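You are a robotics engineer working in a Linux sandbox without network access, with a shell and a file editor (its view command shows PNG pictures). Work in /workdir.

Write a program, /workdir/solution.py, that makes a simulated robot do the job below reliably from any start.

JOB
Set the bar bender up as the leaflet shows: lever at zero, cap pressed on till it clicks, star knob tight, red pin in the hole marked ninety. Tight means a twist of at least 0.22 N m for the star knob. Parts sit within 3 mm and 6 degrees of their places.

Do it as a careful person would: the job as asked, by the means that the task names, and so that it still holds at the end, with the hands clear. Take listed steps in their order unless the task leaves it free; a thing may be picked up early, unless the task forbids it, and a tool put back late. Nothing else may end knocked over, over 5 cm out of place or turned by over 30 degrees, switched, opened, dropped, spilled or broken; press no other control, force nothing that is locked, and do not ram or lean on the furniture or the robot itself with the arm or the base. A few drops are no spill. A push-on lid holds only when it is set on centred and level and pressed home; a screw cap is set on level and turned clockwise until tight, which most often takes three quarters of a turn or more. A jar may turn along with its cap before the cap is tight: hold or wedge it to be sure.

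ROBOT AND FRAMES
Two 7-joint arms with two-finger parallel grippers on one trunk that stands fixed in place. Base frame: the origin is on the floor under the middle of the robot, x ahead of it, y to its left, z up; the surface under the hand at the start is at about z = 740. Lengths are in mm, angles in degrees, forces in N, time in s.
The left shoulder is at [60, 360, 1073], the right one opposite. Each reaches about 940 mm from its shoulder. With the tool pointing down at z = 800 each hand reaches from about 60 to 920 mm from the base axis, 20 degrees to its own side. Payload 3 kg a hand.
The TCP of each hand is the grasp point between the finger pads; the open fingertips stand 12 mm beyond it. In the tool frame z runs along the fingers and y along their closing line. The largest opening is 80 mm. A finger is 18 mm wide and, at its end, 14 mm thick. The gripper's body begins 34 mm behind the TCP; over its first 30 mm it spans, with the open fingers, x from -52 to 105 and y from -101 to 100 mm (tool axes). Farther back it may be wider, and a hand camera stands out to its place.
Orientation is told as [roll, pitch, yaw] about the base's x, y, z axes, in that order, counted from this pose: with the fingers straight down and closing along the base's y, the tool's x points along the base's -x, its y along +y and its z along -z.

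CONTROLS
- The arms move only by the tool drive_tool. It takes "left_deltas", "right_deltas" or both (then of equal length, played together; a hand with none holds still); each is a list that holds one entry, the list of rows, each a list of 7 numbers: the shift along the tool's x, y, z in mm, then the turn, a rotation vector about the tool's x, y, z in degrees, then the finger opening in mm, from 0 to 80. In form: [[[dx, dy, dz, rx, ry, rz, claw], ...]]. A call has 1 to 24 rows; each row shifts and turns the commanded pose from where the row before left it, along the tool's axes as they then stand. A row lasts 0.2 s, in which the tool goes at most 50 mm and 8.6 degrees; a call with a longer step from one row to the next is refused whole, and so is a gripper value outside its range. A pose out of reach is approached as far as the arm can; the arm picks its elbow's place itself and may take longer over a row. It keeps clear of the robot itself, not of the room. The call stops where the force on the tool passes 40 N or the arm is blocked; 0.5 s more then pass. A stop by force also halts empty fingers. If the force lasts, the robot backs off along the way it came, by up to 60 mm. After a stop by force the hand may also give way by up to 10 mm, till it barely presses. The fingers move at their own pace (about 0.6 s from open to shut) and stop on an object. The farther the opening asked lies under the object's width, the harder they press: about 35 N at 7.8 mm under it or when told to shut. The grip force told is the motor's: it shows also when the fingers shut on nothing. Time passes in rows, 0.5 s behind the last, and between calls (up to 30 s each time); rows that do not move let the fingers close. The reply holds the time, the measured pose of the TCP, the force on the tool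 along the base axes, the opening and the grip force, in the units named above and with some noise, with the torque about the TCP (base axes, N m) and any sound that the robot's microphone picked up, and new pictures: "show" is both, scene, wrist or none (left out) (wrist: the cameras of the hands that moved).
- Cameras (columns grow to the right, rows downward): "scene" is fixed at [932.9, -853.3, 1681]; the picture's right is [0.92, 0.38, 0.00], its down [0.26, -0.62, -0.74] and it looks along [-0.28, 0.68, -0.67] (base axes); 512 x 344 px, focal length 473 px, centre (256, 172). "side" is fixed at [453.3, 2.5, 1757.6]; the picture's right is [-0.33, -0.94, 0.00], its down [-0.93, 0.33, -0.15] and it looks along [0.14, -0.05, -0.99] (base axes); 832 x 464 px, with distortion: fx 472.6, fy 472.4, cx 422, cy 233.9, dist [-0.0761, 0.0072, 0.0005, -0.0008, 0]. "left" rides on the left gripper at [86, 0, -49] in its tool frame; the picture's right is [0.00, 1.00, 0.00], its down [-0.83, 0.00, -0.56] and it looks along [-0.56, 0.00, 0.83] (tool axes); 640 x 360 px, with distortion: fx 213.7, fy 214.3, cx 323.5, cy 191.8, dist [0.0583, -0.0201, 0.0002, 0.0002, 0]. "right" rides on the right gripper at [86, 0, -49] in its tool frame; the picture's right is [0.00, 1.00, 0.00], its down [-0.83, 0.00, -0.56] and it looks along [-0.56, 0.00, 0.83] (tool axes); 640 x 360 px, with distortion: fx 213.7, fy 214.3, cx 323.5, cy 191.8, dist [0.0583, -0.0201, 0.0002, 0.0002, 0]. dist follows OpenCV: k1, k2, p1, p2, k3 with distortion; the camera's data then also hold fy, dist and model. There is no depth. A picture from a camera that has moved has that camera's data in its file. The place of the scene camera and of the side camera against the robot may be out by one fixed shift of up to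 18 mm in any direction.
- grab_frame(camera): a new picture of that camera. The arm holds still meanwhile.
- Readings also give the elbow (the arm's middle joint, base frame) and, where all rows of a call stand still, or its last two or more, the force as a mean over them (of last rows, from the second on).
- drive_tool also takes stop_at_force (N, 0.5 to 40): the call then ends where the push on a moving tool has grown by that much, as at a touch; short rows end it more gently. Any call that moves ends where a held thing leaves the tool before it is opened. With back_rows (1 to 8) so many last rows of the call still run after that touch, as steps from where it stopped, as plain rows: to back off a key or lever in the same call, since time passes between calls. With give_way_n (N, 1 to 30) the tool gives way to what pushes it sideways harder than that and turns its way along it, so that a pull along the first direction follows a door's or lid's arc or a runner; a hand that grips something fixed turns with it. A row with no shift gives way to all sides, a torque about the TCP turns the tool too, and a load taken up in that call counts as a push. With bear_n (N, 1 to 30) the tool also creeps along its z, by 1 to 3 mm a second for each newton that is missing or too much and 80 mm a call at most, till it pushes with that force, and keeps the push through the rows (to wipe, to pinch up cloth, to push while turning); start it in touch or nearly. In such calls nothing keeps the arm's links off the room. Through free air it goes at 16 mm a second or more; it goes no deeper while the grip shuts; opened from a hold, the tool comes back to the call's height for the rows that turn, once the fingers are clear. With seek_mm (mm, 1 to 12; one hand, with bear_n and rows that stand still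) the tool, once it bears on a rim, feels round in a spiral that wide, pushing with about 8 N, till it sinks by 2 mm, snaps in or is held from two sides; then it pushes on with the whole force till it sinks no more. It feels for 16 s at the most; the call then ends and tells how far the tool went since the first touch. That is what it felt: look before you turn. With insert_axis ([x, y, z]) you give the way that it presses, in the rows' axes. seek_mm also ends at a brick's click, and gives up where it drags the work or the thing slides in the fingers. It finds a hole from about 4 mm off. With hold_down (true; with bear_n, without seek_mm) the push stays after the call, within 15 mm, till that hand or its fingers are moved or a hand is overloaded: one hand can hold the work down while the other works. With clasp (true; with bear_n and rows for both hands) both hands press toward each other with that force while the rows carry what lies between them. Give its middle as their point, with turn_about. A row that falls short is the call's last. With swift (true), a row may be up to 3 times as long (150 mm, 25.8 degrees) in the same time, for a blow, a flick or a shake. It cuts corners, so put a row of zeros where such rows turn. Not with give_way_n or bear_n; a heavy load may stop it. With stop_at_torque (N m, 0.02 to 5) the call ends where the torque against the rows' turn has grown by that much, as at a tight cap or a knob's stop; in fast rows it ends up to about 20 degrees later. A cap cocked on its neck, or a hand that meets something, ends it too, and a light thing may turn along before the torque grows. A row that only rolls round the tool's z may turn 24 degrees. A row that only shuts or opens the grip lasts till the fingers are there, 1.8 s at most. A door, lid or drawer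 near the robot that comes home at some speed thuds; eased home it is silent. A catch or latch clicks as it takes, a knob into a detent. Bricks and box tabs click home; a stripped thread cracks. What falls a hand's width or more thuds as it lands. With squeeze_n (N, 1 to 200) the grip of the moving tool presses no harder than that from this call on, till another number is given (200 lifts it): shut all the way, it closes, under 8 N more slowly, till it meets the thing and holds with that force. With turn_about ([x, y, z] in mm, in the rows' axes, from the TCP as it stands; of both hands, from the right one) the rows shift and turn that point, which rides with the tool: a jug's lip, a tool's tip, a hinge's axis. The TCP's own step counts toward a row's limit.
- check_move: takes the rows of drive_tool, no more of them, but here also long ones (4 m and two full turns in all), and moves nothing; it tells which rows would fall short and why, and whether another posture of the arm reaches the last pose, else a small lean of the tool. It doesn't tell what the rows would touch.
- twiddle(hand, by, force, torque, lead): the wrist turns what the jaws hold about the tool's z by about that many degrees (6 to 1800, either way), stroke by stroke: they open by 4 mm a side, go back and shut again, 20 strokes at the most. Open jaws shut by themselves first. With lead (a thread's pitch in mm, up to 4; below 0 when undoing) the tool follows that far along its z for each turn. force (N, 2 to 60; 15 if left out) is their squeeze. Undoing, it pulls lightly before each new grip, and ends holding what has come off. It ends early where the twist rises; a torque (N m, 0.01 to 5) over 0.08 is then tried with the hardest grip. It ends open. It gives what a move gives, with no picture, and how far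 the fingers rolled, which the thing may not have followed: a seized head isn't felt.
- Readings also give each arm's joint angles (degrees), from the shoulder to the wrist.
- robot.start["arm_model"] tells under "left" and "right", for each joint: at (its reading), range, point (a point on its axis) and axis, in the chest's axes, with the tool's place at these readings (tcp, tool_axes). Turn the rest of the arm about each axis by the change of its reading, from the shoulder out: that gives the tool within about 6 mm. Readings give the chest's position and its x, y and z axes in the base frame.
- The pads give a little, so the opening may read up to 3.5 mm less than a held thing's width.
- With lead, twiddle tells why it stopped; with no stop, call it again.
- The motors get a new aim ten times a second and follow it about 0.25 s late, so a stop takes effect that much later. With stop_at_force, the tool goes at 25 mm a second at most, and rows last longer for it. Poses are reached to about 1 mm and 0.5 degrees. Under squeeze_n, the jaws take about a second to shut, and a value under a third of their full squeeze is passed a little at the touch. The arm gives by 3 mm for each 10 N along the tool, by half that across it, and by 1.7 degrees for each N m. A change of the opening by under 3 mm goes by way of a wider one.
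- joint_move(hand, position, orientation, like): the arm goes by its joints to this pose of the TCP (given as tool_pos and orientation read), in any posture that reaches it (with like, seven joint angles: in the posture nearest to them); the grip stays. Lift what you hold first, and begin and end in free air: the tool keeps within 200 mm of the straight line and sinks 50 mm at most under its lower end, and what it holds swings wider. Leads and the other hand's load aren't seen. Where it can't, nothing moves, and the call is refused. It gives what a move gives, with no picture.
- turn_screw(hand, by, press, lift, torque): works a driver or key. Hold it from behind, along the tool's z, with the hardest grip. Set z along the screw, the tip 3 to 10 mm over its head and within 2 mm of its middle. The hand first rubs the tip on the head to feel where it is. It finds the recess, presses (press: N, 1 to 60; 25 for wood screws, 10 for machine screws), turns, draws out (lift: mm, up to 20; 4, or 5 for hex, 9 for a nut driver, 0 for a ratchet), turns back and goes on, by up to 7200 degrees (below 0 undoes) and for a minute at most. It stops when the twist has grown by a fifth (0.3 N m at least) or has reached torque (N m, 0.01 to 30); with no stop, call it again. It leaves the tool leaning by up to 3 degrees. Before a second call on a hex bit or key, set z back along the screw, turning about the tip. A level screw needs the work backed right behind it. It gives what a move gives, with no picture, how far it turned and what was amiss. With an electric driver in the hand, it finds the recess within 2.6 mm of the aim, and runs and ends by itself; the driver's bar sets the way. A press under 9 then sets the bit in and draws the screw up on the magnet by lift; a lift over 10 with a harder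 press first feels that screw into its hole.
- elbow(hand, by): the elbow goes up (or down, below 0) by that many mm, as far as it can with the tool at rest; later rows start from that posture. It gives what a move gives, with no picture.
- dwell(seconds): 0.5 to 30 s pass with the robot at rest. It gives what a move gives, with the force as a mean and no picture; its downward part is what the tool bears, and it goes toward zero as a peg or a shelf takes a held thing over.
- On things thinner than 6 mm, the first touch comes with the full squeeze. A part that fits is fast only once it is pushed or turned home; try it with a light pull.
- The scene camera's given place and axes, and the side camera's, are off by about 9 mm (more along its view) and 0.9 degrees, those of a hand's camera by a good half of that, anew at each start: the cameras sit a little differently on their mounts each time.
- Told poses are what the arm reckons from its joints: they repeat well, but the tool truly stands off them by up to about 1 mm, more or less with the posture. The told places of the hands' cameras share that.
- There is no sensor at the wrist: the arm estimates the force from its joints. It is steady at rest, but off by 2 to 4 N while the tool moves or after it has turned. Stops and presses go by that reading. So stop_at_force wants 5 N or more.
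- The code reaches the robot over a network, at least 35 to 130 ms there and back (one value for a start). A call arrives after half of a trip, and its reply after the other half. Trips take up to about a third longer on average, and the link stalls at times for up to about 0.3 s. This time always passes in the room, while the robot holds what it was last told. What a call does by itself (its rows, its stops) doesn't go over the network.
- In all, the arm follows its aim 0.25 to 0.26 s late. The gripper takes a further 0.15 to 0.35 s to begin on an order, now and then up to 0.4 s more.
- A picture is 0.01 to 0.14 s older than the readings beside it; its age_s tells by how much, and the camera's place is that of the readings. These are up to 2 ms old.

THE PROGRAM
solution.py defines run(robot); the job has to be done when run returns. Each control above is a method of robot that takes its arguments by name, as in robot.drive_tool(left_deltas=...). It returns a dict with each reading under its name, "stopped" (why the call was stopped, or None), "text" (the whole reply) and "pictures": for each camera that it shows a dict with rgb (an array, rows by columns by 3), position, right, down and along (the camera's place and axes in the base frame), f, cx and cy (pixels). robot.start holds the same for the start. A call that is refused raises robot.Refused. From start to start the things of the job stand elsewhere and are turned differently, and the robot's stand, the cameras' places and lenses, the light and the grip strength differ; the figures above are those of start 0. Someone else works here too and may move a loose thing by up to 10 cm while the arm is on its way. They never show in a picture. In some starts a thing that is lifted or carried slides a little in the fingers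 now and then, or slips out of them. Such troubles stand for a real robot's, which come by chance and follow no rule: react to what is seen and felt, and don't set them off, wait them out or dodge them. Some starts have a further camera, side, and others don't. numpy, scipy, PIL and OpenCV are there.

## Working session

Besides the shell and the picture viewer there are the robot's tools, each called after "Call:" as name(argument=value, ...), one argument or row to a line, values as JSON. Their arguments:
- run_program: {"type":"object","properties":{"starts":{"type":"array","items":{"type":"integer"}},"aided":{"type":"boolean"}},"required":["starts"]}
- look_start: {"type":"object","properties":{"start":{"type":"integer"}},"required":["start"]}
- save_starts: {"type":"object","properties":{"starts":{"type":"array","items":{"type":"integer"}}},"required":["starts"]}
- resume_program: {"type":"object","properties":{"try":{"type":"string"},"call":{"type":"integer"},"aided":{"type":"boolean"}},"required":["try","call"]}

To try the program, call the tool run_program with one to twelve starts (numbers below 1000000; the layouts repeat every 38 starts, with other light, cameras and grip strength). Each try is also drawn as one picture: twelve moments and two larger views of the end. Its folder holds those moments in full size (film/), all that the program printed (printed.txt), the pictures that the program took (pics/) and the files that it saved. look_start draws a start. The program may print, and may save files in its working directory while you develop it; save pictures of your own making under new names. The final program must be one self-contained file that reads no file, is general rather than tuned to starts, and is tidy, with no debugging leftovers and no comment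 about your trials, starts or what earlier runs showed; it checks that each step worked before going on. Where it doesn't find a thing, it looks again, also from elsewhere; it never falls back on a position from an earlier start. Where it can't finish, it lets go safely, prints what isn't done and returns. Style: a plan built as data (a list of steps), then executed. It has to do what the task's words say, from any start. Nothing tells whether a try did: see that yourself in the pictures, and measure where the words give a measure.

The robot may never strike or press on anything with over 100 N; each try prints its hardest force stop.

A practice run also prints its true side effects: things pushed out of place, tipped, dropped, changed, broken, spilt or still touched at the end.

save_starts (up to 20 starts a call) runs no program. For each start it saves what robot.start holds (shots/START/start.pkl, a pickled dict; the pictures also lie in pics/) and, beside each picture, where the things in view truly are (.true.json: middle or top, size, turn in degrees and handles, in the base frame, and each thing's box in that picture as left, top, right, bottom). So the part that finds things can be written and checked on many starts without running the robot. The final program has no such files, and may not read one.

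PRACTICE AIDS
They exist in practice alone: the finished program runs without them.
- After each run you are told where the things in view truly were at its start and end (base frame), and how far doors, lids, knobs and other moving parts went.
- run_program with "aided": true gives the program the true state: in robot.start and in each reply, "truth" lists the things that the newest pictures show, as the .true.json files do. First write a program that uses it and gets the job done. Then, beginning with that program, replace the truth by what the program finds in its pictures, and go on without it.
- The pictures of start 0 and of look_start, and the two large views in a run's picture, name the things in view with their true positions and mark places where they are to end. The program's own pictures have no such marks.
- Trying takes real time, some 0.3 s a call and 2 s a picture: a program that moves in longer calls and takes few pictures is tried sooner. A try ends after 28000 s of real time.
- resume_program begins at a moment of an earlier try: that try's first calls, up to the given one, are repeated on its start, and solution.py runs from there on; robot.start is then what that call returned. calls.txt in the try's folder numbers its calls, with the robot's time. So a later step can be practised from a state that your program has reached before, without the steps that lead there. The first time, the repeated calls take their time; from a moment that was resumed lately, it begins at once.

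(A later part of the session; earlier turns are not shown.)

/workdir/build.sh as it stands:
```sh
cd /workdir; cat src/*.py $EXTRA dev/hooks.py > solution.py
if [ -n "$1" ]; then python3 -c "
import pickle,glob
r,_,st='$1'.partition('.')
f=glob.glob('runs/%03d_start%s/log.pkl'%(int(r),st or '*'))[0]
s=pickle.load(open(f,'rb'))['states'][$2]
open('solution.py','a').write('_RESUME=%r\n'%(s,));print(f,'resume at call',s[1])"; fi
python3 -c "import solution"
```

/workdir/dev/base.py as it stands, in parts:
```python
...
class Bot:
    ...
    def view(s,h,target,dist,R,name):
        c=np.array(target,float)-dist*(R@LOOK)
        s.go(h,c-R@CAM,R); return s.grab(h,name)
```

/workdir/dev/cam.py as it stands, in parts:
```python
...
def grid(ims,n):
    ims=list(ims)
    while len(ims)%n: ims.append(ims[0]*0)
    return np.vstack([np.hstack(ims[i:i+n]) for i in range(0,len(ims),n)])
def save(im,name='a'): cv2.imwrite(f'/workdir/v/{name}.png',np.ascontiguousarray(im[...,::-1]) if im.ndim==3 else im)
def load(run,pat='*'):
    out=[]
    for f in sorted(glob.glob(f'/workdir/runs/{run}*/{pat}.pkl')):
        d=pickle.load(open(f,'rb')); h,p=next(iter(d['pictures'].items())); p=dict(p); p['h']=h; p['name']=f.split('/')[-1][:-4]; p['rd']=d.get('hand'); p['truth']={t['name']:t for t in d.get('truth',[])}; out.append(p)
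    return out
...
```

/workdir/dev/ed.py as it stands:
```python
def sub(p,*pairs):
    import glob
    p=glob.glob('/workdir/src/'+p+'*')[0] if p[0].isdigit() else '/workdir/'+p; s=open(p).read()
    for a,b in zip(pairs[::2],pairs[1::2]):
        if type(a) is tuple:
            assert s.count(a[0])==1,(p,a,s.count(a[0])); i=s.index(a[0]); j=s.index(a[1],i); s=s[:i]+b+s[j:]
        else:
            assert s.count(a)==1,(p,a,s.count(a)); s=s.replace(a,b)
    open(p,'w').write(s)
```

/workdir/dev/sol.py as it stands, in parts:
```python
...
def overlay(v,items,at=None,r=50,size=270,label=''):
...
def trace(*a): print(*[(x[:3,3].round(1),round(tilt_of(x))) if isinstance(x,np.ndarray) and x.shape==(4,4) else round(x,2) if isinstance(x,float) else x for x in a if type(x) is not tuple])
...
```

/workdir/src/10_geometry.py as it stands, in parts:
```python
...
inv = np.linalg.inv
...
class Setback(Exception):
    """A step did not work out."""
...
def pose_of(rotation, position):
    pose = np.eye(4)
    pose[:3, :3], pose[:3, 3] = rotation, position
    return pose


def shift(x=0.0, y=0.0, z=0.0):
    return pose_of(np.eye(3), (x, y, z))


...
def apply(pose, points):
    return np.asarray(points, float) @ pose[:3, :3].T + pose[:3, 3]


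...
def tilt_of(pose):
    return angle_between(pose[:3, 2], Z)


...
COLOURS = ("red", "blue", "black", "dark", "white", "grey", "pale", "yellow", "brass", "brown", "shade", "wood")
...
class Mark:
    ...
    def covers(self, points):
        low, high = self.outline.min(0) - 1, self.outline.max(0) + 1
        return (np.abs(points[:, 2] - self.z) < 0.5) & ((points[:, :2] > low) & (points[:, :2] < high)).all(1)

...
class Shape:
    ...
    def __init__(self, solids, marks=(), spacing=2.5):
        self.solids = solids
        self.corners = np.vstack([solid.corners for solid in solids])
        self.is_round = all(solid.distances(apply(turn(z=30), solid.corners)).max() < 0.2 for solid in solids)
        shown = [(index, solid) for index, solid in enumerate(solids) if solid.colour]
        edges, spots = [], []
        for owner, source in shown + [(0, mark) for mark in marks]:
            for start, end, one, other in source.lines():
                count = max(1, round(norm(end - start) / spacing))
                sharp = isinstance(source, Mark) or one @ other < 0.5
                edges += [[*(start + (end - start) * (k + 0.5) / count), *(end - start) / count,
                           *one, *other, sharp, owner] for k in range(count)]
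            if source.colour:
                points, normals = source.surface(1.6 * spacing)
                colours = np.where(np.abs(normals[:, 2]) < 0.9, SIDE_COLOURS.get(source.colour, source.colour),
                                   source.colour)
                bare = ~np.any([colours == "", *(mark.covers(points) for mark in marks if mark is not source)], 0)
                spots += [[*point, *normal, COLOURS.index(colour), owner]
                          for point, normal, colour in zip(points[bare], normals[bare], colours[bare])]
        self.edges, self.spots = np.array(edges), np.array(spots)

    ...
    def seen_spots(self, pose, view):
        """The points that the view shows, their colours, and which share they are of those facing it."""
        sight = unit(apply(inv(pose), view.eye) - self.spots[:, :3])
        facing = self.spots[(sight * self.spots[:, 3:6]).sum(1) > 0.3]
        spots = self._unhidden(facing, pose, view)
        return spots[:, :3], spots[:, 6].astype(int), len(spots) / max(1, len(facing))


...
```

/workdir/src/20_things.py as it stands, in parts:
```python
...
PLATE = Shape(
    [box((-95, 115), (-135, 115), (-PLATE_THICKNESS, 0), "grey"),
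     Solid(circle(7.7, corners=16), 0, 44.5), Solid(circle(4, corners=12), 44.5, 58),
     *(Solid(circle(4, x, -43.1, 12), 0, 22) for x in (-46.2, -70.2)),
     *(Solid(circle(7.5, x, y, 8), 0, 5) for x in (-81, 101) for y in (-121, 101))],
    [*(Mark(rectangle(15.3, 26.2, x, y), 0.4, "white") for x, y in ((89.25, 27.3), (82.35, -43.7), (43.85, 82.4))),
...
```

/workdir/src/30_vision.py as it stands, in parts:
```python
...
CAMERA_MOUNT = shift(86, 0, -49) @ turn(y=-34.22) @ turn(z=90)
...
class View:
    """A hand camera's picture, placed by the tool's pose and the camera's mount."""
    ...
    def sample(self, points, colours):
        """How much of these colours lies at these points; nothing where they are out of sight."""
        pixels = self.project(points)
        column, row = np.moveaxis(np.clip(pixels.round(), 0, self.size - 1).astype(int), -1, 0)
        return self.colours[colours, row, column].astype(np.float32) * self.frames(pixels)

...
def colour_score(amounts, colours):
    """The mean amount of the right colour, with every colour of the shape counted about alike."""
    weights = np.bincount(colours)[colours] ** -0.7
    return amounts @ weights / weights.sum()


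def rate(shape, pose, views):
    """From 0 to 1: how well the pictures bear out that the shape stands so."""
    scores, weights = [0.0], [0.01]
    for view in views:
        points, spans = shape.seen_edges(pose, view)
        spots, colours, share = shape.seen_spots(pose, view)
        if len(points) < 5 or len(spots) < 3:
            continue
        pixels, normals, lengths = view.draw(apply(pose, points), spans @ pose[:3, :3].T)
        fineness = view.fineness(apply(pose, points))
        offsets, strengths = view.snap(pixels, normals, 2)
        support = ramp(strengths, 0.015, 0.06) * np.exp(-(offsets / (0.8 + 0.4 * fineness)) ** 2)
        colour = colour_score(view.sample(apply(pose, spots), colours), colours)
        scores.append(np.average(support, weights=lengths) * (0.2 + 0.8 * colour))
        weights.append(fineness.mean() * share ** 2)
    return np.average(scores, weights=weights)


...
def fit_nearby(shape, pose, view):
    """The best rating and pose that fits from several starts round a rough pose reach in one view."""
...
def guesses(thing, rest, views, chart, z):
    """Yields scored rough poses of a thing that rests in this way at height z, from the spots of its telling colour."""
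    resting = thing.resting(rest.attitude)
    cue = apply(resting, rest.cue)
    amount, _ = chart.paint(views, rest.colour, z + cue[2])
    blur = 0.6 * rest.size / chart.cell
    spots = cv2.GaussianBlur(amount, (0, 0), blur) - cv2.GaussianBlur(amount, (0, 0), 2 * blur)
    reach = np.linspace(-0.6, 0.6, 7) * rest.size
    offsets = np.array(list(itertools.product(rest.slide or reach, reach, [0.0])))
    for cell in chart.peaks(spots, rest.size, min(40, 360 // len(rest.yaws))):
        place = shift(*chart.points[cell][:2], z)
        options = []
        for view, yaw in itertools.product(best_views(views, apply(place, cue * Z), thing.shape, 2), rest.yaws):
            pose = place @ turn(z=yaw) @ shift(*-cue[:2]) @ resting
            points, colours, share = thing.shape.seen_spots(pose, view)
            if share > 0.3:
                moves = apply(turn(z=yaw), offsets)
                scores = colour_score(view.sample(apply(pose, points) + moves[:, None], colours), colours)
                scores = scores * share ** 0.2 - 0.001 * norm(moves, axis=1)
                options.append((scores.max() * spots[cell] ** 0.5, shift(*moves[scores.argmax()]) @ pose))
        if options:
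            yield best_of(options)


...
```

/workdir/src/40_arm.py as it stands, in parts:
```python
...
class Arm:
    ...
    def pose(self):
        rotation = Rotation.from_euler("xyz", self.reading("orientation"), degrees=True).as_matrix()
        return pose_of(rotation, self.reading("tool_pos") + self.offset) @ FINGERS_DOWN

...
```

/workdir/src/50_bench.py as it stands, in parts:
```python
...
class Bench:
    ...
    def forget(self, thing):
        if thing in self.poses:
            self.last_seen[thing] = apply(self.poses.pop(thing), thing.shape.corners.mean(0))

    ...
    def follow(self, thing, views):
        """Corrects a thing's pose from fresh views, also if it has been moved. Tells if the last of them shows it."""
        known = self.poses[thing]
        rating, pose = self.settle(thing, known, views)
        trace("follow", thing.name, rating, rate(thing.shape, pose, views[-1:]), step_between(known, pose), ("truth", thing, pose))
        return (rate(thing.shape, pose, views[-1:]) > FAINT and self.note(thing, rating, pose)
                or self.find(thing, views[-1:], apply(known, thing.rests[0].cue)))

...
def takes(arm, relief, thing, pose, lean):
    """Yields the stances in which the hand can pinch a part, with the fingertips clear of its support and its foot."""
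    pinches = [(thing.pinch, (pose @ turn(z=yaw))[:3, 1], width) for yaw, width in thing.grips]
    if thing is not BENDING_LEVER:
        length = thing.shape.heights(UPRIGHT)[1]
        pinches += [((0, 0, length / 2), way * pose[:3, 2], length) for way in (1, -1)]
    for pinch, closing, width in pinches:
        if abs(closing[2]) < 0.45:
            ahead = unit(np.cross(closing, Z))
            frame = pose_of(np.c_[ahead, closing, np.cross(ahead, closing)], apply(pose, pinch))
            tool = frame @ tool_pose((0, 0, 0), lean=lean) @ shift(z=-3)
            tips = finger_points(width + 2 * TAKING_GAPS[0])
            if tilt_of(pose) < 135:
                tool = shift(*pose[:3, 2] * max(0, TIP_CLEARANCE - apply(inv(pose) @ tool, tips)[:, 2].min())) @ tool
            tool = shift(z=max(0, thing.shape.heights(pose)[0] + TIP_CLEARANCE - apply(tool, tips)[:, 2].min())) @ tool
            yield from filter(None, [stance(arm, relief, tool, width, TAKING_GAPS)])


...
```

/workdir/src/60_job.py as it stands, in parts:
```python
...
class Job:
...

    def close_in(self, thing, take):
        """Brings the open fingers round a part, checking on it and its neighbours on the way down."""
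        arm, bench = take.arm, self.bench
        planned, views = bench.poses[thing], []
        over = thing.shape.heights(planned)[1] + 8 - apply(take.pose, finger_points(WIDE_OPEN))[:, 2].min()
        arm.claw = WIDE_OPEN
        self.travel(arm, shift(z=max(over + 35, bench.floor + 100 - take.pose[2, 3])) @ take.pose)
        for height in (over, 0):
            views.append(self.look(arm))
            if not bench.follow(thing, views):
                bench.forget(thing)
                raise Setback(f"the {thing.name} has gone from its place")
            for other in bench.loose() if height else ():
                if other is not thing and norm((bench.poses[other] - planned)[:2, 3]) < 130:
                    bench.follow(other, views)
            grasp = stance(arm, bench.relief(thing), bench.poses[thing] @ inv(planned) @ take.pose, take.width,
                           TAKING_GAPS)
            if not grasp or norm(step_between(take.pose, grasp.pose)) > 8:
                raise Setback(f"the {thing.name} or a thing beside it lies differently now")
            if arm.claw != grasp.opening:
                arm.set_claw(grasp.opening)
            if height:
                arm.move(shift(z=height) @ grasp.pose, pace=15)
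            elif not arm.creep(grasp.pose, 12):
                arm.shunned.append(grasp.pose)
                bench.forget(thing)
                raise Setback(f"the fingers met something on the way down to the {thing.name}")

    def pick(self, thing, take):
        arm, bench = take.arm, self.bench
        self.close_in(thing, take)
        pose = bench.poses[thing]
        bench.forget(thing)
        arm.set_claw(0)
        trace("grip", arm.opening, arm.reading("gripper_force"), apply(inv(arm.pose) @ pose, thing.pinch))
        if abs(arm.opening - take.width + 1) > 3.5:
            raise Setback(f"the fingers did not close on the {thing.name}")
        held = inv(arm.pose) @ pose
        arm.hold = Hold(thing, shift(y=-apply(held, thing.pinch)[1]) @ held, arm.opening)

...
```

```bash
cd /workdir/dev && python3 - <<'E'
from ed import sub
sub('10',
'''                bare = ~np.any([colours == "", *(mark.covers(points) for mark in marks if mark is not source)], 0)
                spots += [[*point, *normal, COLOURS.index(colour), owner]
''','''                bare = sum((mark.covers(points) for mark in marks if mark is not source), np.zeros(len(points))) == 0
                spots += [[*point, *normal, COLOURS.index(colour) if colour else -1, owner]
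''',
'''        """The points that the view shows, their colours, and which share they are of those facing it."""
''','''        """The points of known colour that the view shows, their colours, and how much of the shape is in sight."""
''',
'''        return spots[:, :3], spots[:, 6].astype(int), len(spots) / max(1, len(facing))
''','''        coloured = spots[spots[:, 6] >= 0]
        return coloured[:, :3], coloured[:, 6].astype(int), len(spots) / max(1, len(facing))
''')
sub('30',
'''        if len(points) < 5 or len(spots) < 3:
''','''        if len(points) < 5 or share < 0.03:
''',
'''        colour = colour_score(view.sample(apply(pose, spots), colours), colours)
''','''        colour = colour_score(view.sample(apply(pose, spots), colours), colours) if len(spots) > 2 else 0.6
''',
'''            if share > 0.3:
''','''            if share > 0.3 and len(points) > 2:
''')
sub('50',
'''            if tilt_of(pose) < 135:
''','''            if tool[:3, 2] @ pose[:3, 2] < 0.1:
''')
sub('60',
'''            if not bench.follow(thing, views):
                bench.forget(thing)
                raise Setback(f"the {thing.name} has gone from its place")
''','''            if not bench.follow(thing, views):
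                self.give_up(take, thing, f"the {thing.name} is not seen where it was")
''',
'''                arm.shunned.append(grasp.pose)
                bench.forget(thing)
                raise Setback(f"the fingers met something on the way down to the {thing.name}")
''','''                self.give_up(grasp, thing, f"the fingers met something on the way down to the {thing.name}")
''',
'''            raise Setback(f"the fingers did not close on the {thing.name}")
''','''            self.give_up(take, thing, f"the fingers did not close on the {thing.name}")
''',
'''    def close_in(self, thing, take):
''','''    def give_up(self, take, thing, reason):
        """Ends a try at a part, so that the next one looks for it afresh and takes it another way."""
        take.arm.shunned.append(take.pose)
        self.bench.forget(thing)
        raise Setback(reason)

    def close_in(self, thing, take):
''')
E
cd /workdir && EXTRA=dev/x2.py sh build.sh; grep -E "== step" runs/020_start5/trace.txt
```

```text
0s c0 v1 == step 0 find the base plate and the leaflet
0s c0 v1 == step 1 calibrate the hand cameras
98s c34 v17 == step 2 find the parts
98s c34 v17 == step 3 make room for the lever
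98s c34 v17 == step 4 put the lever on the post
151s c54 v21 == step 5 set the lever to zero
157s c57 v23 == step 6 tip counter roller
339s c158 v53 == step 7 take the hands away
```

```bash
cd /workdir && sh build.sh
```

```text
(no output)
```

Call:
run_program(
  starts=[3,11,12,14,15,16,17,18,19],
  aided=true,
)

```text
start 3: the program ran to its end; ended at 690 s after 247 calls; force stops 0; side effects: none; picture: runs/021_start3/film.png
truly, at the start (base frame, mm): bending lever middle [602.0, -209.0, 762.0], turned 14.0 degrees; counter roller middle [516.0, -82.0, 753.0], turned -50.0 degrees; forming roll middle [466.0, 290.0, 753.0], turned -134.0 degrees; nylon washer middle [594.0, 322.0, 744.0], turned 59.0 degrees; stop block middle [794.0, -319.0, 758.0], turned -15.0 degrees; angle pin middle [828.0, -263.0, 768.0], turned 100.0 degrees; retaining cap middle [591.0, 193.0, 747.0], turned 25.0 degrees; star knob middle [699.0, 241.0, 754.0], turned -171.0 degrees; pin block middle [705.0, -320.0, 755.0], turned -90.0 degrees
truly, at the end (base frame, mm): bending lever middle [654.0, -76.0, 778.0], turned -90.0 degrees; counter roller middle [655.0, -17.0, 779.0], turned -21.0 degrees; forming roll middle [655.0, 31.0, 779.0], turned -134.0 degrees; nylon washer middle [655.0, 31.0, 796.0], turned 59.0 degrees; stop block middle [597.0, -13.0, 774.0], turned 91.0 degrees; angle pin middle [722.0, 51.0, 768.0], turned 131.0 degrees; retaining cap middle [655.0, -16.0, 801.0], turned 24.0 degrees; star knob middle [655.0, 30.0, 815.0], turned 153.0 degrees
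The bar bender is set up.
real 1500 cpu 113 setbacks 0

start 11: the program ran to its end; ended at 645 s after 244 calls; force stops 0; side effects: none; picture: runs/021_start11/film.png
truly, at the start (base frame, mm): bending lever middle [798.0, -70.0, 762.0], turned -6.0 degrees; counter roller middle [780.0, 395.0, 753.0], turned 171.0 degrees; forming roll middle [687.0, 379.0, 753.0], turned 9.0 degrees; nylon washer middle [683.0, 505.0, 744.0], turned -132.0 degrees; stop block middle [585.0, -193.0, 758.0], turned -101.0 degrees; angle pin middle [863.0, -168.0, 768.0], turned 163.0 degrees; retaining cap middle [595.0, 257.0, 747.0], turned 127.0 degrees; star knob middle [850.0, 424.0, 754.0], turned -102.0 degrees; pin block middle [805.0, -220.0, 755.0], turned -90.0 degrees
truly, at the end (base frame, mm): bending lever middle [756.0, 24.0, 778.0], turned -90.0 degrees; counter roller middle [756.0, 84.0, 779.0], turned 142.0 degrees; forming roll middle [755.0, 130.0, 779.0], turned 9.0 degrees; nylon washer middle [755.0, 130.0, 796.0], turned -132.0 degrees; stop block middle [697.0, 87.0, 774.0], turned -90.0 degrees; angle pin middle [863.0, -168.0, 768.0], turned 163.0 degrees; retaining cap middle [756.0, 83.0, 800.0], turned 128.0 degrees; star knob middle [755.0, 130.0, 815.0], turned -124.0 degrees
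Not done: put the red pin in the hole marked 90.
real 1485 cpu 128 setbacks 8

start 12: the program ran to its end; ended at 943 s after 379 calls; force stops 0; side effects: none; picture: runs/021_start12/film.png
truly, at the start (base frame, mm): bending lever middle [577.0, -94.0, 762.0], turned 1.0 degrees; counter roller middle [711.0, 542.0, 753.0], turned 63.0 degrees; forming roll middle [564.0, 311.0, 753.0], turned -57.0 degrees; nylon washer middle [705.0, 321.0, 744.0], turned 39.0 degrees; stop block middle [705.0, -151.0, 758.0], turned -99.0 degrees; angle pin middle [643.0, -274.0, 768.0], turned -167.0 degrees; retaining cap middle [520.0, 528.0, 747.0], turned -62.0 degrees; star knob middle [647.0, 429.0, 754.0], turned 137.0 degrees; pin block middle [705.0, -220.0, 755.0], turned -90.0 degrees
truly, at the end (base frame, mm): bending lever middle [655.0, 24.0, 778.0], turned -90.0 degrees; counter roller middle [655.0, 84.0, 779.0], turned 63.0 degrees; forming roll middle [564.0, 311.0, 753.0], turned -57.0 degrees; nylon washer middle [705.0, 321.0, 744.0], turned 39.0 degrees; stop block middle [705.0, -151.0, 758.0], turned -99.0 degrees; angle pin middle [643.0, -274.0, 768.0], turned -167.0 degrees; retaining cap middle [655.0, 84.0, 800.0], turned -63.0 degrees; star knob middle [647.0, 429.0, 754.0], turned 137.0 degrees
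Not done: press the cap till it clicks.
real 1814 cpu 215 setbacks 12

start 14: the program ran to its end; ended at 710 s after 251 calls; force stops 0; side effects: none; picture: runs/021_start14/film.png
truly, at the start (base frame, mm): bending lever middle [626.0, -324.0, 762.0], turned -6.0 degrees; counter roller middle [624.0, 129.0, 753.0], turned 163.0 degrees; forming roll middle [479.0, -33.0, 753.0], turned 78.0 degrees; nylon washer middle [567.0, -134.0, 744.0], turned 159.0 degrees; stop block middle [470.0, -121.0, 758.0], turned 157.0 degrees; angle pin middle [790.0, -365.0, 768.0], turned 64.0 degrees; retaining cap middle [642.0, 205.0, 747.0], turned -169.0 degrees; star knob middle [778.0, 302.0, 754.0], turned 95.0 degrees; pin block middle [755.0, -420.0, 755.0], turned -90.0 degrees
truly, at the end (base frame, mm): bending lever middle [705.0, -176.0, 778.0], turned -90.0 degrees; counter roller middle [705.0, -117.0, 779.0], turned 163.0 degrees; forming roll middle [705.0, -70.0, 779.0], turned 78.0 degrees; nylon washer middle [705.0, -70.0, 796.0], turned 174.0 degrees; stop block middle [647.0, -112.0, 774.0], turned 90.0 degrees; angle pin middle [772.0, -49.0, 768.0], turned 64.0 degrees; retaining cap middle [705.0, -117.0, 800.0], turned -169.0 degrees; star knob middle [705.0, -70.0, 815.0], turned 68.0 degrees
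The bar bender is set up.
real 1548 cpu 121 setbacks 0

start 15: the program ran to its end; ended at 737 s after 271 calls; force stops 0; side effects: none; picture: runs/021_start15/film.png
truly, at the start (base frame, mm): bending lever middle [760.0, -155.0, 762.0], turned 25.0 degrees; counter roller middle [821.0, 252.0, 753.0], turned 46.0 degrees; forming roll middle [590.0, 100.0, 753.0], turned -58.0 degrees; nylon washer middle [657.0, 383.0, 744.0], turned -129.0 degrees; stop block middle [709.0, -290.0, 758.0], turned 100.0 degrees; angle pin middle [826.0, -278.0, 768.0], turned 39.0 degrees; retaining cap middle [599.0, 328.0, 747.0], turned -117.0 degrees; star knob middle [845.0, 454.0, 754.0], turned 92.0 degrees; pin block middle [794.0, -285.0, 755.0], turned -95.0 degrees
truly, at the end (base frame, mm): bending lever middle [755.0, -26.0, 778.0], turned -90.0 degrees; counter roller middle [756.0, 33.0, 779.0], turned 46.0 degrees; forming roll middle [755.0, 80.0, 779.0], turned -58.0 degrees; nylon washer middle [755.0, 81.0, 796.0], turned -129.0 degrees; stop block middle [697.0, 37.0, 774.0], turned -90.0 degrees; angle pin middle [822.0, 101.0, 768.0], turned -15.0 degrees; retaining cap middle [755.0, 33.0, 800.0], turned -116.0 degrees; star knob middle [755.0, 80.0, 815.0], turned 69.0 degrees
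The bar bender is set up.
real 1519 cpu 117 setbacks 1

start 16: the program ran to its end; ended at 382 s after 198 calls; force stops 0; side effects: none; picture: runs/021_start16/film.png
truly, at the start (base frame, mm): bending lever middle [648.0, -325.0, 762.0], turned 1.0 degrees; counter roller middle [485.0, 108.0, 753.0], turned 34.0 degrees; forming roll middle [413.0, 196.0, 753.0], turned 84.0 degrees; nylon washer middle [589.0, 175.0, 744.0], turned -71.0 degrees; stop block middle [731.0, -252.0, 758.0], turned 95.0 degrees; angle pin middle [642.0, -553.0, 768.0], turned -137.0 degrees; retaining cap middle [578.0, 116.0, 747.0], turned 178.0 degrees; star knob middle [872.0, 274.0, 754.0], turned -123.0 degrees; pin block middle [705.0, -420.0, 755.0], turned -90.0 degrees; leaflet middle [889.0, -21.0, 873.0], turned -86.0 degrees
truly, at the end (base frame, mm): bending lever middle [655.0, -176.0, 778.0], turned -90.0 degrees; counter roller middle [655.0, -117.0, 779.0], turned 34.0 degrees; forming roll middle [655.0, -70.0, 779.0], turned 84.0 degrees; nylon washer middle [655.0, -70.0, 796.0], turned -66.0 degrees; stop block middle [731.0, -252.0, 758.0], turned 95.0 degrees; angle pin middle [642.0, -553.0, 768.0], turned -137.0 degrees; retaining cap middle [656.0, -117.0, 801.0], turned 178.0 degrees; star knob middle [872.0, 274.0, 754.0], turned -123.0 degrees
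Not done: put the star knob on the post.
real 1184 cpu 136 setbacks 9

start 17: the program did not end by itself; ended at 393 s after 136 calls; force stops 0; side effects: none; picture: runs/021_start17/film.png
truly, at the start (base frame, mm): bending lever middle [620.0, -174.0, 762.0], turned 0.0 degrees; counter roller middle [630.0, -85.0, 753.0], turned 102.0 degrees; forming roll middle [801.0, 162.0, 753.0], turned -5.0 degrees; nylon washer middle [493.0, 137.0, 744.0], turned -94.0 degrees; stop block middle [598.0, -326.0, 758.0], turned -132.0 degrees; angle pin middle [790.0, -271.0, 768.0], turned 36.0 degrees; retaining cap middle [660.0, 274.0, 747.0], turned 110.0 degrees; star knob middle [721.0, 258.0, 754.0], turned 54.0 degrees; pin block middle [705.0, -270.0, 755.0], turned -90.0 degrees
truly, at the end (base frame, mm): bending lever middle [620.0, -174.0, 762.0], turned 0.0 degrees; counter roller middle [630.0, -85.0, 753.0], turned 102.0 degrees; forming roll middle [801.0, 162.0, 753.0], turned -5.0 degrees; nylon washer middle [493.0, 137.0, 744.0], turned -94.0 degrees; stop block middle [598.0, -326.0, 758.0], turned -132.0 degrees; angle pin middle [790.0, -271.0, 768.0], turned 36.0 degrees; retaining cap middle [660.0, 274.0, 747.0], turned 110.0 degrees; star knob middle [721.0, 258.0, 754.0], turned 54.0 degrees; leaflet middle [961.0, 55.0, 873.0], turned -89.0 degrees; pin block middle [705.0, -270.0, 755.0], turned -90.0 degrees

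start 18: the program ran to its end; ended at 716 s after 259 calls; force stops 0; side effects: none; picture: runs/021_start18/film.png
truly, at the start (base frame, mm): bending lever middle [673.0, -145.0, 762.0], turned 5.0 degrees; counter roller middle [865.0, 116.0, 753.0], turned 71.0 degrees; forming roll middle [542.0, 317.0, 753.0], turned 13.0 degrees; nylon washer middle [719.0, 309.0, 744.0], turned -106.0 degrees; stop block middle [586.0, -315.0, 758.0], turned 63.0 degrees; angle pin middle [836.0, -216.0, 768.0], turned -42.0 degrees; retaining cap middle [571.0, 227.0, 747.0], turned -92.0 degrees; star knob middle [706.0, 452.0, 754.0], turned -180.0 degrees; pin block middle [755.0, -270.0, 755.0], turned -90.0 degrees
truly, at the end (base frame, mm): bending lever middle [705.0, -26.0, 778.0], turned -90.0 degrees; counter roller middle [706.0, 33.0, 779.0], turned 121.0 degrees; forming roll middle [705.0, 80.0, 779.0], turned 13.0 degrees; nylon washer middle [705.0, 80.0, 796.0], turned -106.0 degrees; stop block middle [586.0, -315.0, 758.0], turned 63.0 degrees; angle pin middle [836.0, -216.0, 768.0], turned -42.0 degrees; retaining cap middle [706.0, 33.0, 801.0], turned -93.0 degrees; star knob middle [704.0, 385.0, 757.0], turned 178.0 degrees
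Not done: put the star knob on the post.
real 1546 cpu 250 setbacks 9

start 19: the program ran to its end; ended at 690 s after 245 calls; force stops 0; side effects: none; picture: runs/021_start19/film.png
truly, at the start (base frame, mm): bending lever middle [569.0, -270.0, 762.0], turned 3.0 degrees; counter roller middle [574.0, 200.0, 753.0], turned 45.0 degrees; forming roll middle [504.0, -77.0, 753.0], turned -59.0 degrees; nylon washer middle [690.0, 212.0, 744.0], turned -85.0 degrees; stop block middle [559.0, -417.0, 758.0], turned -15.0 degrees; angle pin middle [840.0, -328.0, 768.0], turned -106.0 degrees; retaining cap middle [603.0, 283.0, 747.0], turned -137.0 degrees; star knob middle [774.0, 267.0, 754.0], turned -32.0 degrees; pin block middle [705.0, -370.0, 755.0], turned -90.0 degrees
truly, at the end (base frame, mm): bending lever middle [655.0, -126.0, 778.0], turned -90.0 degrees; counter roller middle [655.0, -66.0, 779.0], turned 45.0 degrees; forming roll middle [655.0, -20.0, 779.0], turned -8.0 degrees; nylon washer middle [655.0, -20.0, 796.0], turned -85.0 degrees; stop block middle [597.0, -63.0, 774.0], turned 90.0 degrees; angle pin middle [722.0, 1.0, 768.0], turned -105.0 degrees; retaining cap middle [655.0, -67.0, 800.0], turned -138.0 degrees; star knob middle [655.0, -20.0, 815.0], turned -60.0 degrees
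The bar bender is set up.
real 1474 cpu 108 setbacks 0
```

```bash
cd /workdir; echo "--- 11"; sed -n '/step 14/,$p' runs/021_start11/trace.txt | cut -c1-220 | head -24; echo "--- 12"; grep '!!' runs/021_start12/trace.txt | cut -c1-170 | head -8;  sed -n '/step 8/,$p' runs/021_start12/trace.txt | cut -c1-220 | head -14; echo "--- 17"; sed -n '/step 2/,$p' runs/021_start17/trace.txt | cut -c1-220 | head -50; cat runs/021_start17/printed.txt | tail
```

```text
--- 11
589s c210 v49 == step 14 put the red pin in the hole marked 90
589s c210 v49 plan right 5.43 <862.0 -168.1 787.0 yaw 10.0 lean 10 v> 40 <480.0 0.0 787.0 yaw 30.0 lean 10 v>
604s c216 v49 !! Trying to put the red pin in the hole marked 90: no clear way for the right hand.
604s c216 v49 plan right 5.43 <862.0 -168.1 787.0 yaw 10.0 lean 10 v> 40 <480.0 0.0 787.0 yaw 30.0 lean 10 v>
604s c220 v49 !! Trying to put the red pin in the hole marked 90: no clear way for the right hand.
604s c220 v49 plan right 5.43 <862.0 -168.1 787.0 yaw 10.0 lean 10 v> 40 <480.0 0.0 787.0 yaw 30.0 lean 10 v>
604s c224 v49 !! Trying to put the red pin in the hole marked 90: no clear way for the right hand.
604s c224 v49 plan right 5.43 <862.0 -168.1 787.0 yaw 10.0 lean 10 v> 40 <480.0 0.0 787.0 yaw 30.0 lean 10 v>
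604s c228 v49 !! Trying to put the red pin in the hole marked 90: no clear way for the right hand.
604s c228 v49 plan right 5.43 <862.0 -168.1 787.0 yaw 10.0 lean 10 v> 40 <480.0 0.0 787.0 yaw 30.0 lean 10 v>
604s c232 v49 !! Trying to put the red pin in the hole marked 90: no clear way for the right hand.
604s c232 v49 plan right 5.43 <862.0 -168.1 787.0 yaw 10.0 lean 10 v> 40 <480.0 0.0 787.0 yaw 30.0 lean 10 v>
604s c236 v49 !! Trying to put the red pin in the hole marked 90: no clear way for the right hand.
604s c236 v49 plan right 5.43 <862.0 -168.1 787.0 yaw 10.0 lean 10 v> 40 <480.0 0.0 787.0 yaw 30.0 lean 10 v>
604s c240 v49 !! Trying to put the red pin in the hole marked 90: no clear way for the right hand.
604s c240 v49 plan right 5.43 <862.0 -168.1 787.0 yaw 10.0 lean 10 v> 40 <480.0 0.0 787.0 yaw 30.0 lean 10 v>
604s c244 v49 !! Trying to put the red pin in the hole marked 90: no clear way for the right hand.
604s c244 v49 == step 15 take the hands away
604s c244 v49 !! Not done: put the red pin in the hole marked 90.
604s c244 v49 !! Not done: see that the lever is still at zero.
604s c244 v49 !! Not done: inspect the bender.
604s c244 v49 !! real 1485 cpu 128
--- 12
90s c34 v17 !! Trying to calibrate the hand cameras: the right camera does not make out the plate.
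183s c68 v33 !! Trying to calibrate the hand cameras: the right camera does not make out the plate.
377s c144 v56 !! Trying to put the lever on the post: the bending lever does not go into its place.
505s c202 v69 !! Trying to put the lever on the post: the bending lever is not seen in its place.
708s c287 v89 !! Trying to press the cap till it clicks: the retaining cap is not seen in its place.
740s c300 v93 !! Trying to press the cap till it clicks: the retaining cap is not seen in its place.
773s c313 v97 !! Trying to press the cap till it clicks: the retaining cap is not seen in its place.
806s c326 v101 !! Trying to press the cap till it clicks: the retaining cap is not seen in its place.
666s c273 v85 == step 8 press the cap till it clicks
685s c278 v85   * drive_tool {'stop_at_force': 32}  {'heard': 'snap'} [-7.5, -5.6, 23.0] [-0.08, 0.14, -0.06] 0.00
685s c278 v85 press [-0.18 0.71 1.48 0.21 -0.09 0.10] [-7.50 -5.60 23.00]
691s c281 v86 on seat retaining cap 0.18 0.51 [-1.54 -3.46 0.62 3.06 -1.03 -0.03] E[-1.0 -2.9 -1.8 tilt 3/0]
696s c283 v87 on seat retaining cap 0.17 0.45 [-0.54 -2.60 -0.53 3.75 -4.12 -0.13] E[-0.4 -2.1 -3.0 tilt 5/0]
703s c285 v88 on seat retaining cap 0.22 0.29 [-0.69 -2.77 -0.80 0.75 1.38 0.01] E[0.2 -1.9 -3.3 tilt 1/0]
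708s c287 v89 on seat retaining cap 0.23 0.32 [-0.25 -2.49 -0.83 2.33 -2.86 -0.06] E[0.1 -1.8 -3.3 tilt 3/0]
708s c287 v89 !! Trying to press the cap till it clicks: the retaining cap is not seen in its place.
719s c291 v89 press [-0.18 0.81 1.48 0.19 -0.23 0.10] [-8.60 -5.20 21.90]
724s c294 v90 on seat retaining cap 0.24 0.54 [-1.96 -3.80 1.02 1.48 -0.09 0] E[-1.3 -3.0 -1.4 tilt 1/0]
729s c296 v91 on seat retaining cap 0.21 0.41 [-1.11 -2.84 -0.35 1.81 0.37 0.01] E[-0.4 -2.1 -2.8 tilt 1/0]
735s c298 v92 on seat retaining cap 0.24 0.28 [-0.59 -2.53 -0.78 2.17 1.24 0.02] E[0.3 -1.8 -3.2 tilt 2/0]
740s c300 v93 on seat retaining cap 0.24 0.32 [-0.29 -2.28 -0.90 4.67 -4.17 -0.16] E[-0.1 -1.9 -3.4 tilt 6/0]
740s c300 v93 !! Trying to press the cap till it clicks: the retaining cap is not seen in its place.
--- 17
```

```bash
cd /workdir && echo "--- 12"; head -24 runs/021_start12/trace.txt | cut -c1-220; echo "--- 17";  cat runs/021_start17/trace.txt | cut -c1-220 | head -30; ls runs/021_start17; echo; grep -h mount runs/021_start*/trace.txt | cut -c1-140
```

```text
--- 12
0s c0 v1 == step 0 find the base plate and the leaflet
0s c0 v1 fixtures 0.67 <642.2 129.8 754.6 yaw -0.3> 0.82 <818.4 202.3 745.0 yaw -1.4 tilt 3>
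0s c0 v1 == step 1 calibrate the hand cameras
45s c17 v9 mount 7 [-7.96 -2.52 2.96 -0.05 -0.69 -0.41] <655.4 130.3 755.9 yaw 0.1> 0.17
90s c34 v17 !! Trying to calibrate the hand cameras: the right camera does not make out the plate.
136s c51 v25 mount 15 [-7.86 -2.46 2.92 -0.06 -0.69 -0.37] <655.2 130.4 755.9 yaw 0.1> 0.18
183s c68 v33 !! Trying to calibrate the hand cameras: the right camera does not make out the plate.
232s c85 v41 mount 22 [-7.83 -2.39 2.76 -0.07 -0.69 -0.36] <655.2 130.5 756.1 yaw 0.1> 0.19
283s c102 v49 mount 6 [7.53 -0.44 5.22 0.11 -0.24 -0.41] <656.2 132.7 752.2 yaw 0.2> 0.13
283s c102 v49 == step 2 find the parts
283s c102 v49 leaflet <812.8 203.0 743.1 yaw -1.2>
283s c102 v49 find bending lever 0.68 <471.2 -95.1 738.2 yaw 0.9> False E[0.7 0.6 -1.3 yaw -0.1]
283s c102 v49 find stop block 0.46 <411.0 -520.5 738.2 yaw 161.7> False E[-294.0 -369.5 -1.8 yaw 80.7]
283s c102 v49 find pin block 0.68 <704.3 -222.0 738.2 yaw -0.0> False E[-0.7 -2.0 -1.8]
283s c102 v49 find forming roll 0.77 <564.7 311.7 738.2 yaw 0.0> False E[0.7 0.7 -1.8]
283s c102 v49 find counter roller 0.61 <711.8 542.5 738.2 yaw 0.0> False E[0.8 0.5 -1.8]
283s c102 v49 find star knob 0.77 <647.7 429.9 738.2 yaw 16.6> False E[0.7 0.9 -1.8]
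283s c102 v49 find nylon washer 0.78 <706.1 323.1 738.2 yaw -0.0> False E[1.1 2.1 -1.3]
283s c102 v49 find retaining cap 0.56 <520.3 529.4 738.2 yaw -0.0> False E[0.3 1.4 -1.4]
283s c102 v49 find angle pin 0.83 <641.9 -276.7 738.2 yaw 0.0> False E[-1.1 -2.7 -1.8]
283s c102 v49 == step 3 make room for the lever
283s c102 v49 == step 4 put the lever on the post
283s c102 v49 plan right 3.96 <517.7 -94.4 774.2 yaw 90.9 lean 0 v> 28 <655.8 85.1 790.2 yaw 0.1 lean 0 v>
318s c108 v50 follow bending lever 0.77 0.77 [0.85 -1.16 0 0 0 0.19] E[1.6 -0.2 -1.3 yaw 0.1]
--- 17
0s c0 v1 == step 0 find the base plate and the leaflet
0s c0 v1 fixtures 0.89 <652.3 78.9 767.7 yaw -0.2> 0.83 <867.9 51.3 735.0 yaw 1.2 tilt 3>
0s c0 v1 == step 1 calibrate the hand cameras
50s c17 v9 mount 9 [-2.03 -2.56 11.59 -0.27 -0.05 -0.39] <655.4 80.3 756.1 yaw 0.1> 0.17
94s c34 v17 !! Trying to calibrate the hand cameras: the right camera does not make out the plate.
139s c51 v25 mount 15 [-2.02 -2.65 11.47 -0.28 -0.07 -0.38] <655.3 80.2 756.3 yaw 0.1> 0.18
188s c68 v33 !! Trying to calibrate the hand cameras: the right camera does not make out the plate.
236s c85 v41 mount 22 [-2.04 -2.68 11.53 -0.28 -0.06 -0.39] <655.3 80.2 756.2 yaw 0.1> 0.17
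288s c102 v49 !! Trying to calibrate the hand cameras: the right camera does not make out the plate.
339s c119 v57 mount 29 [-2.07 -2.71 11.64 -0.29 -0.06 -0.39] <655.3 80.2 756.1 yaw 0.1> 0.18
calls.txt
film
film.png
pics
printed.txt
solution.py
trace.txt

46s c17 v9 mount 9 [0.22 -5.01 6.09 -0.02 -0.23 0.49] <754.6 130.1 755.9 yaw 0.0> 0.17
92s c34 v17 mount 9 [-0.96 -1.81 -0.04 0.03 -0.04 -0.31] <754.9 130.6 756.2 yaw -0.0> 0.17
45s c17 v9 mount 7 [-7.96 -2.52 2.96 -0.05 -0.69 -0.41] <655.4 130.3 755.9 yaw 0.1> 0.17
136s c51 v25 mount 15 [-7.86 -2.46 2.92 -0.06 -0.69 -0.37] <655.2 130.4 755.9 yaw 0.1> 0.18
232s c85 v41 mount 22 [-7.83 -2.39 2.76 -0.07 -0.69 -0.36] <655.2 130.5 756.1 yaw 0.1> 0.19
283s c102 v49 mount 6 [7.53 -0.44 5.22 0.11 -0.24 -0.41] <656.2 132.7 752.2 yaw 0.2> 0.13
44s c17 v9 mount 9 [-5.99 -2.18 4.24 0.50 -0.30 0.79] <704.9 -68.9 755.8 yaw 0.1> 0.17
89s c34 v17 mount 9 [1.50 2.03 1.63 -0.09 -0.50 -0.04] <704.9 -69.9 755.4 yaw 0.0> 0.18
48s c17 v9 mount 7 [-5.47 1.90 4.93 -0.41 -0.78 0.08] <755.2 80.3 756.2 yaw 0.1> 0.17
91s c34 v17 mount 8 [1.84 -0.94 -1.57 -0.38 -0.27 0.06] <754.9 80.4 756.0 yaw -0.1> 0.14
49s c17 v9 mount 8 [3.75 -0.38 -5.48 0.05 0.68 0.45] <655.2 -69.4 755.7 yaw 0.1> 0.20
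93s c34 v17 mount 9 [3.21 2.45 -7.29 0.13 0 0] <655.0 -69.8 756.0 yaw -0.0> 0.17
50s c17 v9 mount 9 [-2.03 -2.56 11.59 -0.27 -0.05 -0.39] <655.4 80.3 756.1 yaw 0.1> 0.17
139s c51 v25 mount 15 [-2.02 -2.65 11.47 -0.28 -0.07 -0.38] <655.3 80.2 756.3 yaw 0.1> 0.18
236s c85 v41 mount 22 [-2.04 -2.68 11.53 -0.28 -0.06 -0.39] <655.3 80.2 756.2 yaw 0.1> 0.17
339s c119 v57 mount 29 [-2.07 -2.71 11.64 -0.29 -0.06 -0.39] <655.3 80.2 756.1 yaw 0.1> 0.18
46s c17 v9 mount 9 [-1.25 -1.74 -4.78 -0.06 0.26 -0.11] <705.5 81.0 755.7 yaw 0.2> 0.18
91s c34 v17 mount 9 [-3.72 0.05 -6.16 -0.15 -0.07 0.48] <705.1 80.1 756.1 yaw -0.0> 0.19
46s c17 v9 mount 9 [-0.65 3.97 -6.24 0.18 -0.08 -0.32] <655.0 -19.7 755.6 yaw 0.1> 0.18
92s c34 v17 mount 7 [5.04 4.47 -8.81 -0.81 -0.18 -0.33] <655.9 -20.4 756.9 yaw -0.1> 0.17
52s c17 v9 mount 9 [6.29 2.56 -0.16 -0.25 -0.36 0.11] <655.6 30.3 755.1 yaw 0.1> 0.23
96s c34 v17 mount 9 [1.91 1.69 -3.10 0 -0.15 0.38] <655.0 30.3 756.1 yaw -0.1> 0.21
```

```bash
cd /workdir && free -m; cat /sys/fs/cgroup/memory.max /sys/fs/cgroup/memory.peak /sys/fs/cgroup/memory.events 2>/dev/null; dmesg 2>/dev/null | tail -5; tail -3 runs/021_start17/calls.txt | cut -c1-200; echo "--- 16"; sed -n '/step 11/,$p' runs/021_start16/trace.txt | cut -c1-200 | head -8; grep -E '!!|find star|leaflet <' runs/021_start16/trace.txt | head -3| cut -c1-200;  echo "--- 18"; grep -E 'find star|leaflet <' runs/021_start18/trace.txt | head -2; sed -n '/step 11/,$p' runs/021_start18/trace.txt | cut -c1-200 | head -34; grep '!!' runs/021_start15/trace.txt
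```

```text
               total        used        free      shared  buff/cache   available
Mem:            3984         338        3591          13         277        3646
Swap:              0           0           0
134 385.9 s drive_tool
135 392.0 s drive_tool
136 393.0 s drive_tool
--- 16
349s c164 v44 == step 11 put the star knob on the post
349s c164 v44 plan left 6.81 <871.8 274.9 764.8 yaw -53.1 lean 10 v> 57 <654.8 -69.2 825.8 yaw -50.0 lean 10 v>
356s c170 v44 !! Trying to put the star knob on the post: no clear way for the left hand.
356s c170 v44 plan left 6.81 <871.8 274.9 764.8 yaw -53.1 lean 10 v> 57 <654.8 -69.2 825.8 yaw -50.0 lean 10 v>
356s c174 v44 !! Trying to put the star knob on the post: no clear way for the left hand.
356s c174 v44 plan left 6.81 <871.8 274.9 764.8 yaw -53.1 lean 10 v> 57 <654.8 -69.2 825.8 yaw -50.0 lean 10 v>
356s c178 v44 !! Trying to put the star knob on the post: no clear way for the left hand.
356s c178 v44 plan left 6.81 <871.8 274.9 764.8 yaw -53.1 lean 10 v> 57 <654.8 -69.2 825.8 yaw -50.0 lean 10 v>
93s c34 v17 leaflet <793.6 -27.0 744.8 yaw 4.0>
93s c34 v17 find star knob 0.73 <872.1 274.5 739.8 yaw -3.1> False E[0.1 0.5 -0.2]
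306s c140 v38 !! Trying to put the washer on the post: the right hand fell short by 74 mm (stopped in row 15 (right hand): the held thing left the tool; the commanded pose is now the measured one).
--- 18
91s c34 v17 leaflet <916.6 174.9 744.4 yaw -0.6>
91s c34 v17 find star knob 0.70 <704.8 452.2 739.9 yaw 0.8> False E[-1.2 0.2 -0.1]
338s c153 v42 == step 11 put the star knob on the post
338s c153 v42 plan left 1.76 <704.8 452.2 764.9 yaw -19.2 lean 0 v> 57 <705.3 80.6 825.9 yaw -19.9 lean 0 v>
344s c159 v43 follow star knob 0.84 0.84 [0.15 -0.16 0 0 0 -0.03] E[-1.0 0.0 -0.1]
348s c162 v44 follow star knob 0.86 0.87 [0.08 0.15 0 0 0 -0.43] E[-0.9 0.2 -0.1]
354s c164 v44 grip 38.40 30.7 [0.50 -0.26 3.24]
358s c165 v44   * drive_tool {} row 15 (left hand): the held thing left the tool {'heard': 'thud'} [-1.9, -2.0, 0.0] [0.11, -0.32, -0.08] 0.00
358s c165 v44 !! Trying to put the star knob on the post: the left hand fell short by 215 mm (stopped in row 15 (left hand): the held thing left the tool; the commanded pose is now the measured one).
369s c169 v46 find star knob 0.29 <654.6 63.4 777.3 yaw 116.4 tilt 90> True E[-36.8 -315.4 20.3 tilt 89/65]
369s c169 v46 on seat star knob 0.13 -0.02 [-0.06 -0.04 3.01 0 0 27.09] E[1.2 -304.5 60.9 tilt 0/65]
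387s c173 v48 find star knob 0.29 <705.7 400.7 761.3 yaw -14.1 tilt 90> True E[-1.7 2.1 4.3 tilt 89/65]
387s c173 v48 on seat star knob 0.00 -0.20 [0 0 0 0 0 0] E[1.3 -304.4 57.9 tilt 0/65]
406s c177 v50 find star knob 0.36 <708.8 53.8 777.3 yaw -85.5 tilt 90> True E[-9.1 -332.3 20.3 tilt 90/65]
406s c177 v50 on seat star knob 0.20 0.04 [0.17 0.19 -4.82 0 0 10.20] E[1.4 -304.2 53.1 tilt 0/65]
425s c181 v52 find star knob 0.34 <690.2 395.5 751.2 yaw -41.1 tilt 63> True E[-14.4 -1.9 0.5 tilt 62/65]
425s c181 v52 on seat star knob 0.06 -0.12 [0.01 0.01 1.56 0 0 14.09] E[1.3 -304.4 59.5 tilt 0/65]
443s c185 v54 find star knob 0.32 <670.7 -43.6 767.2 yaw 82.7 tilt 63> True E[-22.5 -422.2 16.5 tilt 63/65]
443s c185 v54 on seat star knob 0.07 -0.12 [0 0 6.72 0 0 27.43] E[1.3 -304.4 64.6 tilt 0/65]
465s c190 v56 find star knob 0.37 <690.8 8.8 767.2 yaw 19.1 tilt 63> True E[-2.7 -383.0 16.5 tilt 62/65]
465s c190 v56 on seat star knob 0.05 -0.15 [0 -0.01 3.78 0 0 2.78] E[1.3 -304.4 61.7 tilt 0/65]
486s c194 v58 find star knob 0.46 <703.0 61.8 767.2 yaw -118.0 tilt 63> True E[-13.2 -325.4 16.5 tilt 63/65]
486s c194 v58 !! Trying to put the star knob on the post: the fingers can't get at the star knob.
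510s c198 v60 find star knob 0.41 <686.2 8.9 777.3 yaw 70.0 tilt 90> True E[-4.6 -380.9 20.3 tilt 90/65]
510s c198 v60 plan right 39.85 <735.6 -9.7 780.2 yaw 70.0 lean 10 v> 40.00 <710.0 -340.0 764.0 yaw -90.0 lean 0 v>
526s c204 v61 follow star knob 0.27 0.27 [2.00 0.57 0 0 0 -1.79] E[-2.8 -380.7 20.3 tilt 90/65]
526s c204 v61 find star knob 0.00 <918.4 147.9 739.9 yaw -0.3> False E[214.4 -237.1 -3.1 tilt 0/65]
526s c204 v61 !! Trying to put the star knob on the post: the star knob is not seen where it was.
538s c208 v63 find star knob 0.33 <683.7 4.0 777.3 yaw 101.6 tilt 90> True E[-6.6 -378.2 20.3 tilt 89/65]
538s c208 v63 on seat star knob 0.10 -0.08 [-0.02 0.03 -4.37 0 0 22.56] E[1.3 -304.4 53.5 tilt 0/65]
564s c213 v65 find star knob 0.35 <708.4 57.0 777.3 yaw -85.3 tilt 90> True E[-9.5 -329.1 20.3 tilt 90/65]
564s c213 v65 on seat star knob 0.17 0.05 [0.12 0.17 -6.27 0 0 11.53] E[1.4 -304.3 51.6 tilt 0/65]
590s c218 v67 find star knob 0.40 <690.9 7.5 767.2 yaw 13.1 tilt 63> True E[-3.3 -385.3 16.5 tilt 63/65]
590s c218 v67 !! Trying to put the star knob on the post: the fingers can't get at the star knob.
612s c222 v69 find star knob 0.33 <948.1 185.0 777.3 yaw -94.5 tilt 90> True E[230.2 -198.9 20.3 tilt 89/65]
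612s c222 v69 on seat star knob 0.10 -0.08 [0.02 -0.02 -5.48 0 0 22.28] E[1.3 -304.5 52.4 tilt 0/65]
604s c227 v51 !! Trying to put the red pin in the hole marked 90: the right hand fell short by 212 mm (stopped in row 16 (right hand): the held thing left the tool; the commanded pose is now the measured one).
737s c271 v62 !! The bar bender is set up.
737s c271 v62 !! real 1519 cpu 117
```

```bash
cd /workdir/dev && ls ../runs/021_start17/pics | head -8; cat ../runs/021_start17/pics/010_right.json; echo; cat > c1.py <<'E'
from sol import *
def jviews(run,side,n=9):
    d=sorted(_g.glob(f'/workdir/runs/{run}/pics/*_{side}.png'))[:n];out=[]
    for f in d:
        j=json.load(open(f[:-3]+'json'));cam=pose_of(np.c_[j['right'],j['down'],j['along']],j['position'])
        out.append(View({**j,'rgb':cv2.imread(f)[...,::-1]},cam@inv(CAMERA_MOUNT),CAMERA_MOUNT,80))
    return out
import glob as _g
if __name__=='__main__':
    ims=[]
    for run,rough in (('021_start17',shift(652.3,78.9,767.7)),('021_start12',shift(642.2,129.8,754.6))):
        for v in jviews(run,'right')[3:]:
            r,p=fit_nearby(PLATE,rough,v);trace(r,p);ims.append(overlay(v,[(PLATE,p)],None,0,480,'%.2f'%r))
    save(grid(ims,3))
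E
python3 c1.py
```

```text
000_left.json
000_left.png
000_right.json
000_right.png
000_scene.json
000_scene.png
000_side.json
000_side.png

0.36 (array([657.6,  78.2, 757.2]), 3)
0.42 (array([656.1,  85.4, 760.4]), 2)
0.32 (array([657.5,  85.5, 761.3]), 3)
0.43 (array([651.6,  85. , 758.8]), 2)
0.36 (array([651.2,  76.4, 762.6]), 3)
0.38 (array([658. ,  84.4, 759.6]), 2)
0.32 (array([647.2, 125.1, 760.5]), 3)
0.34 (array([648.4, 130.2, 759.2]), 1)
0.28 (array([642. , 136.2, 757.9]), 1)
0.84 (array([655.1, 136.7, 759.4]), 0)
0.95 (array([650. , 136.2, 756.9]), 0)
0.29 (array([643.6, 132.1, 756.6]), 1)cat: ../runs/021_start17/pics/010_right.json: No such file or directory
```

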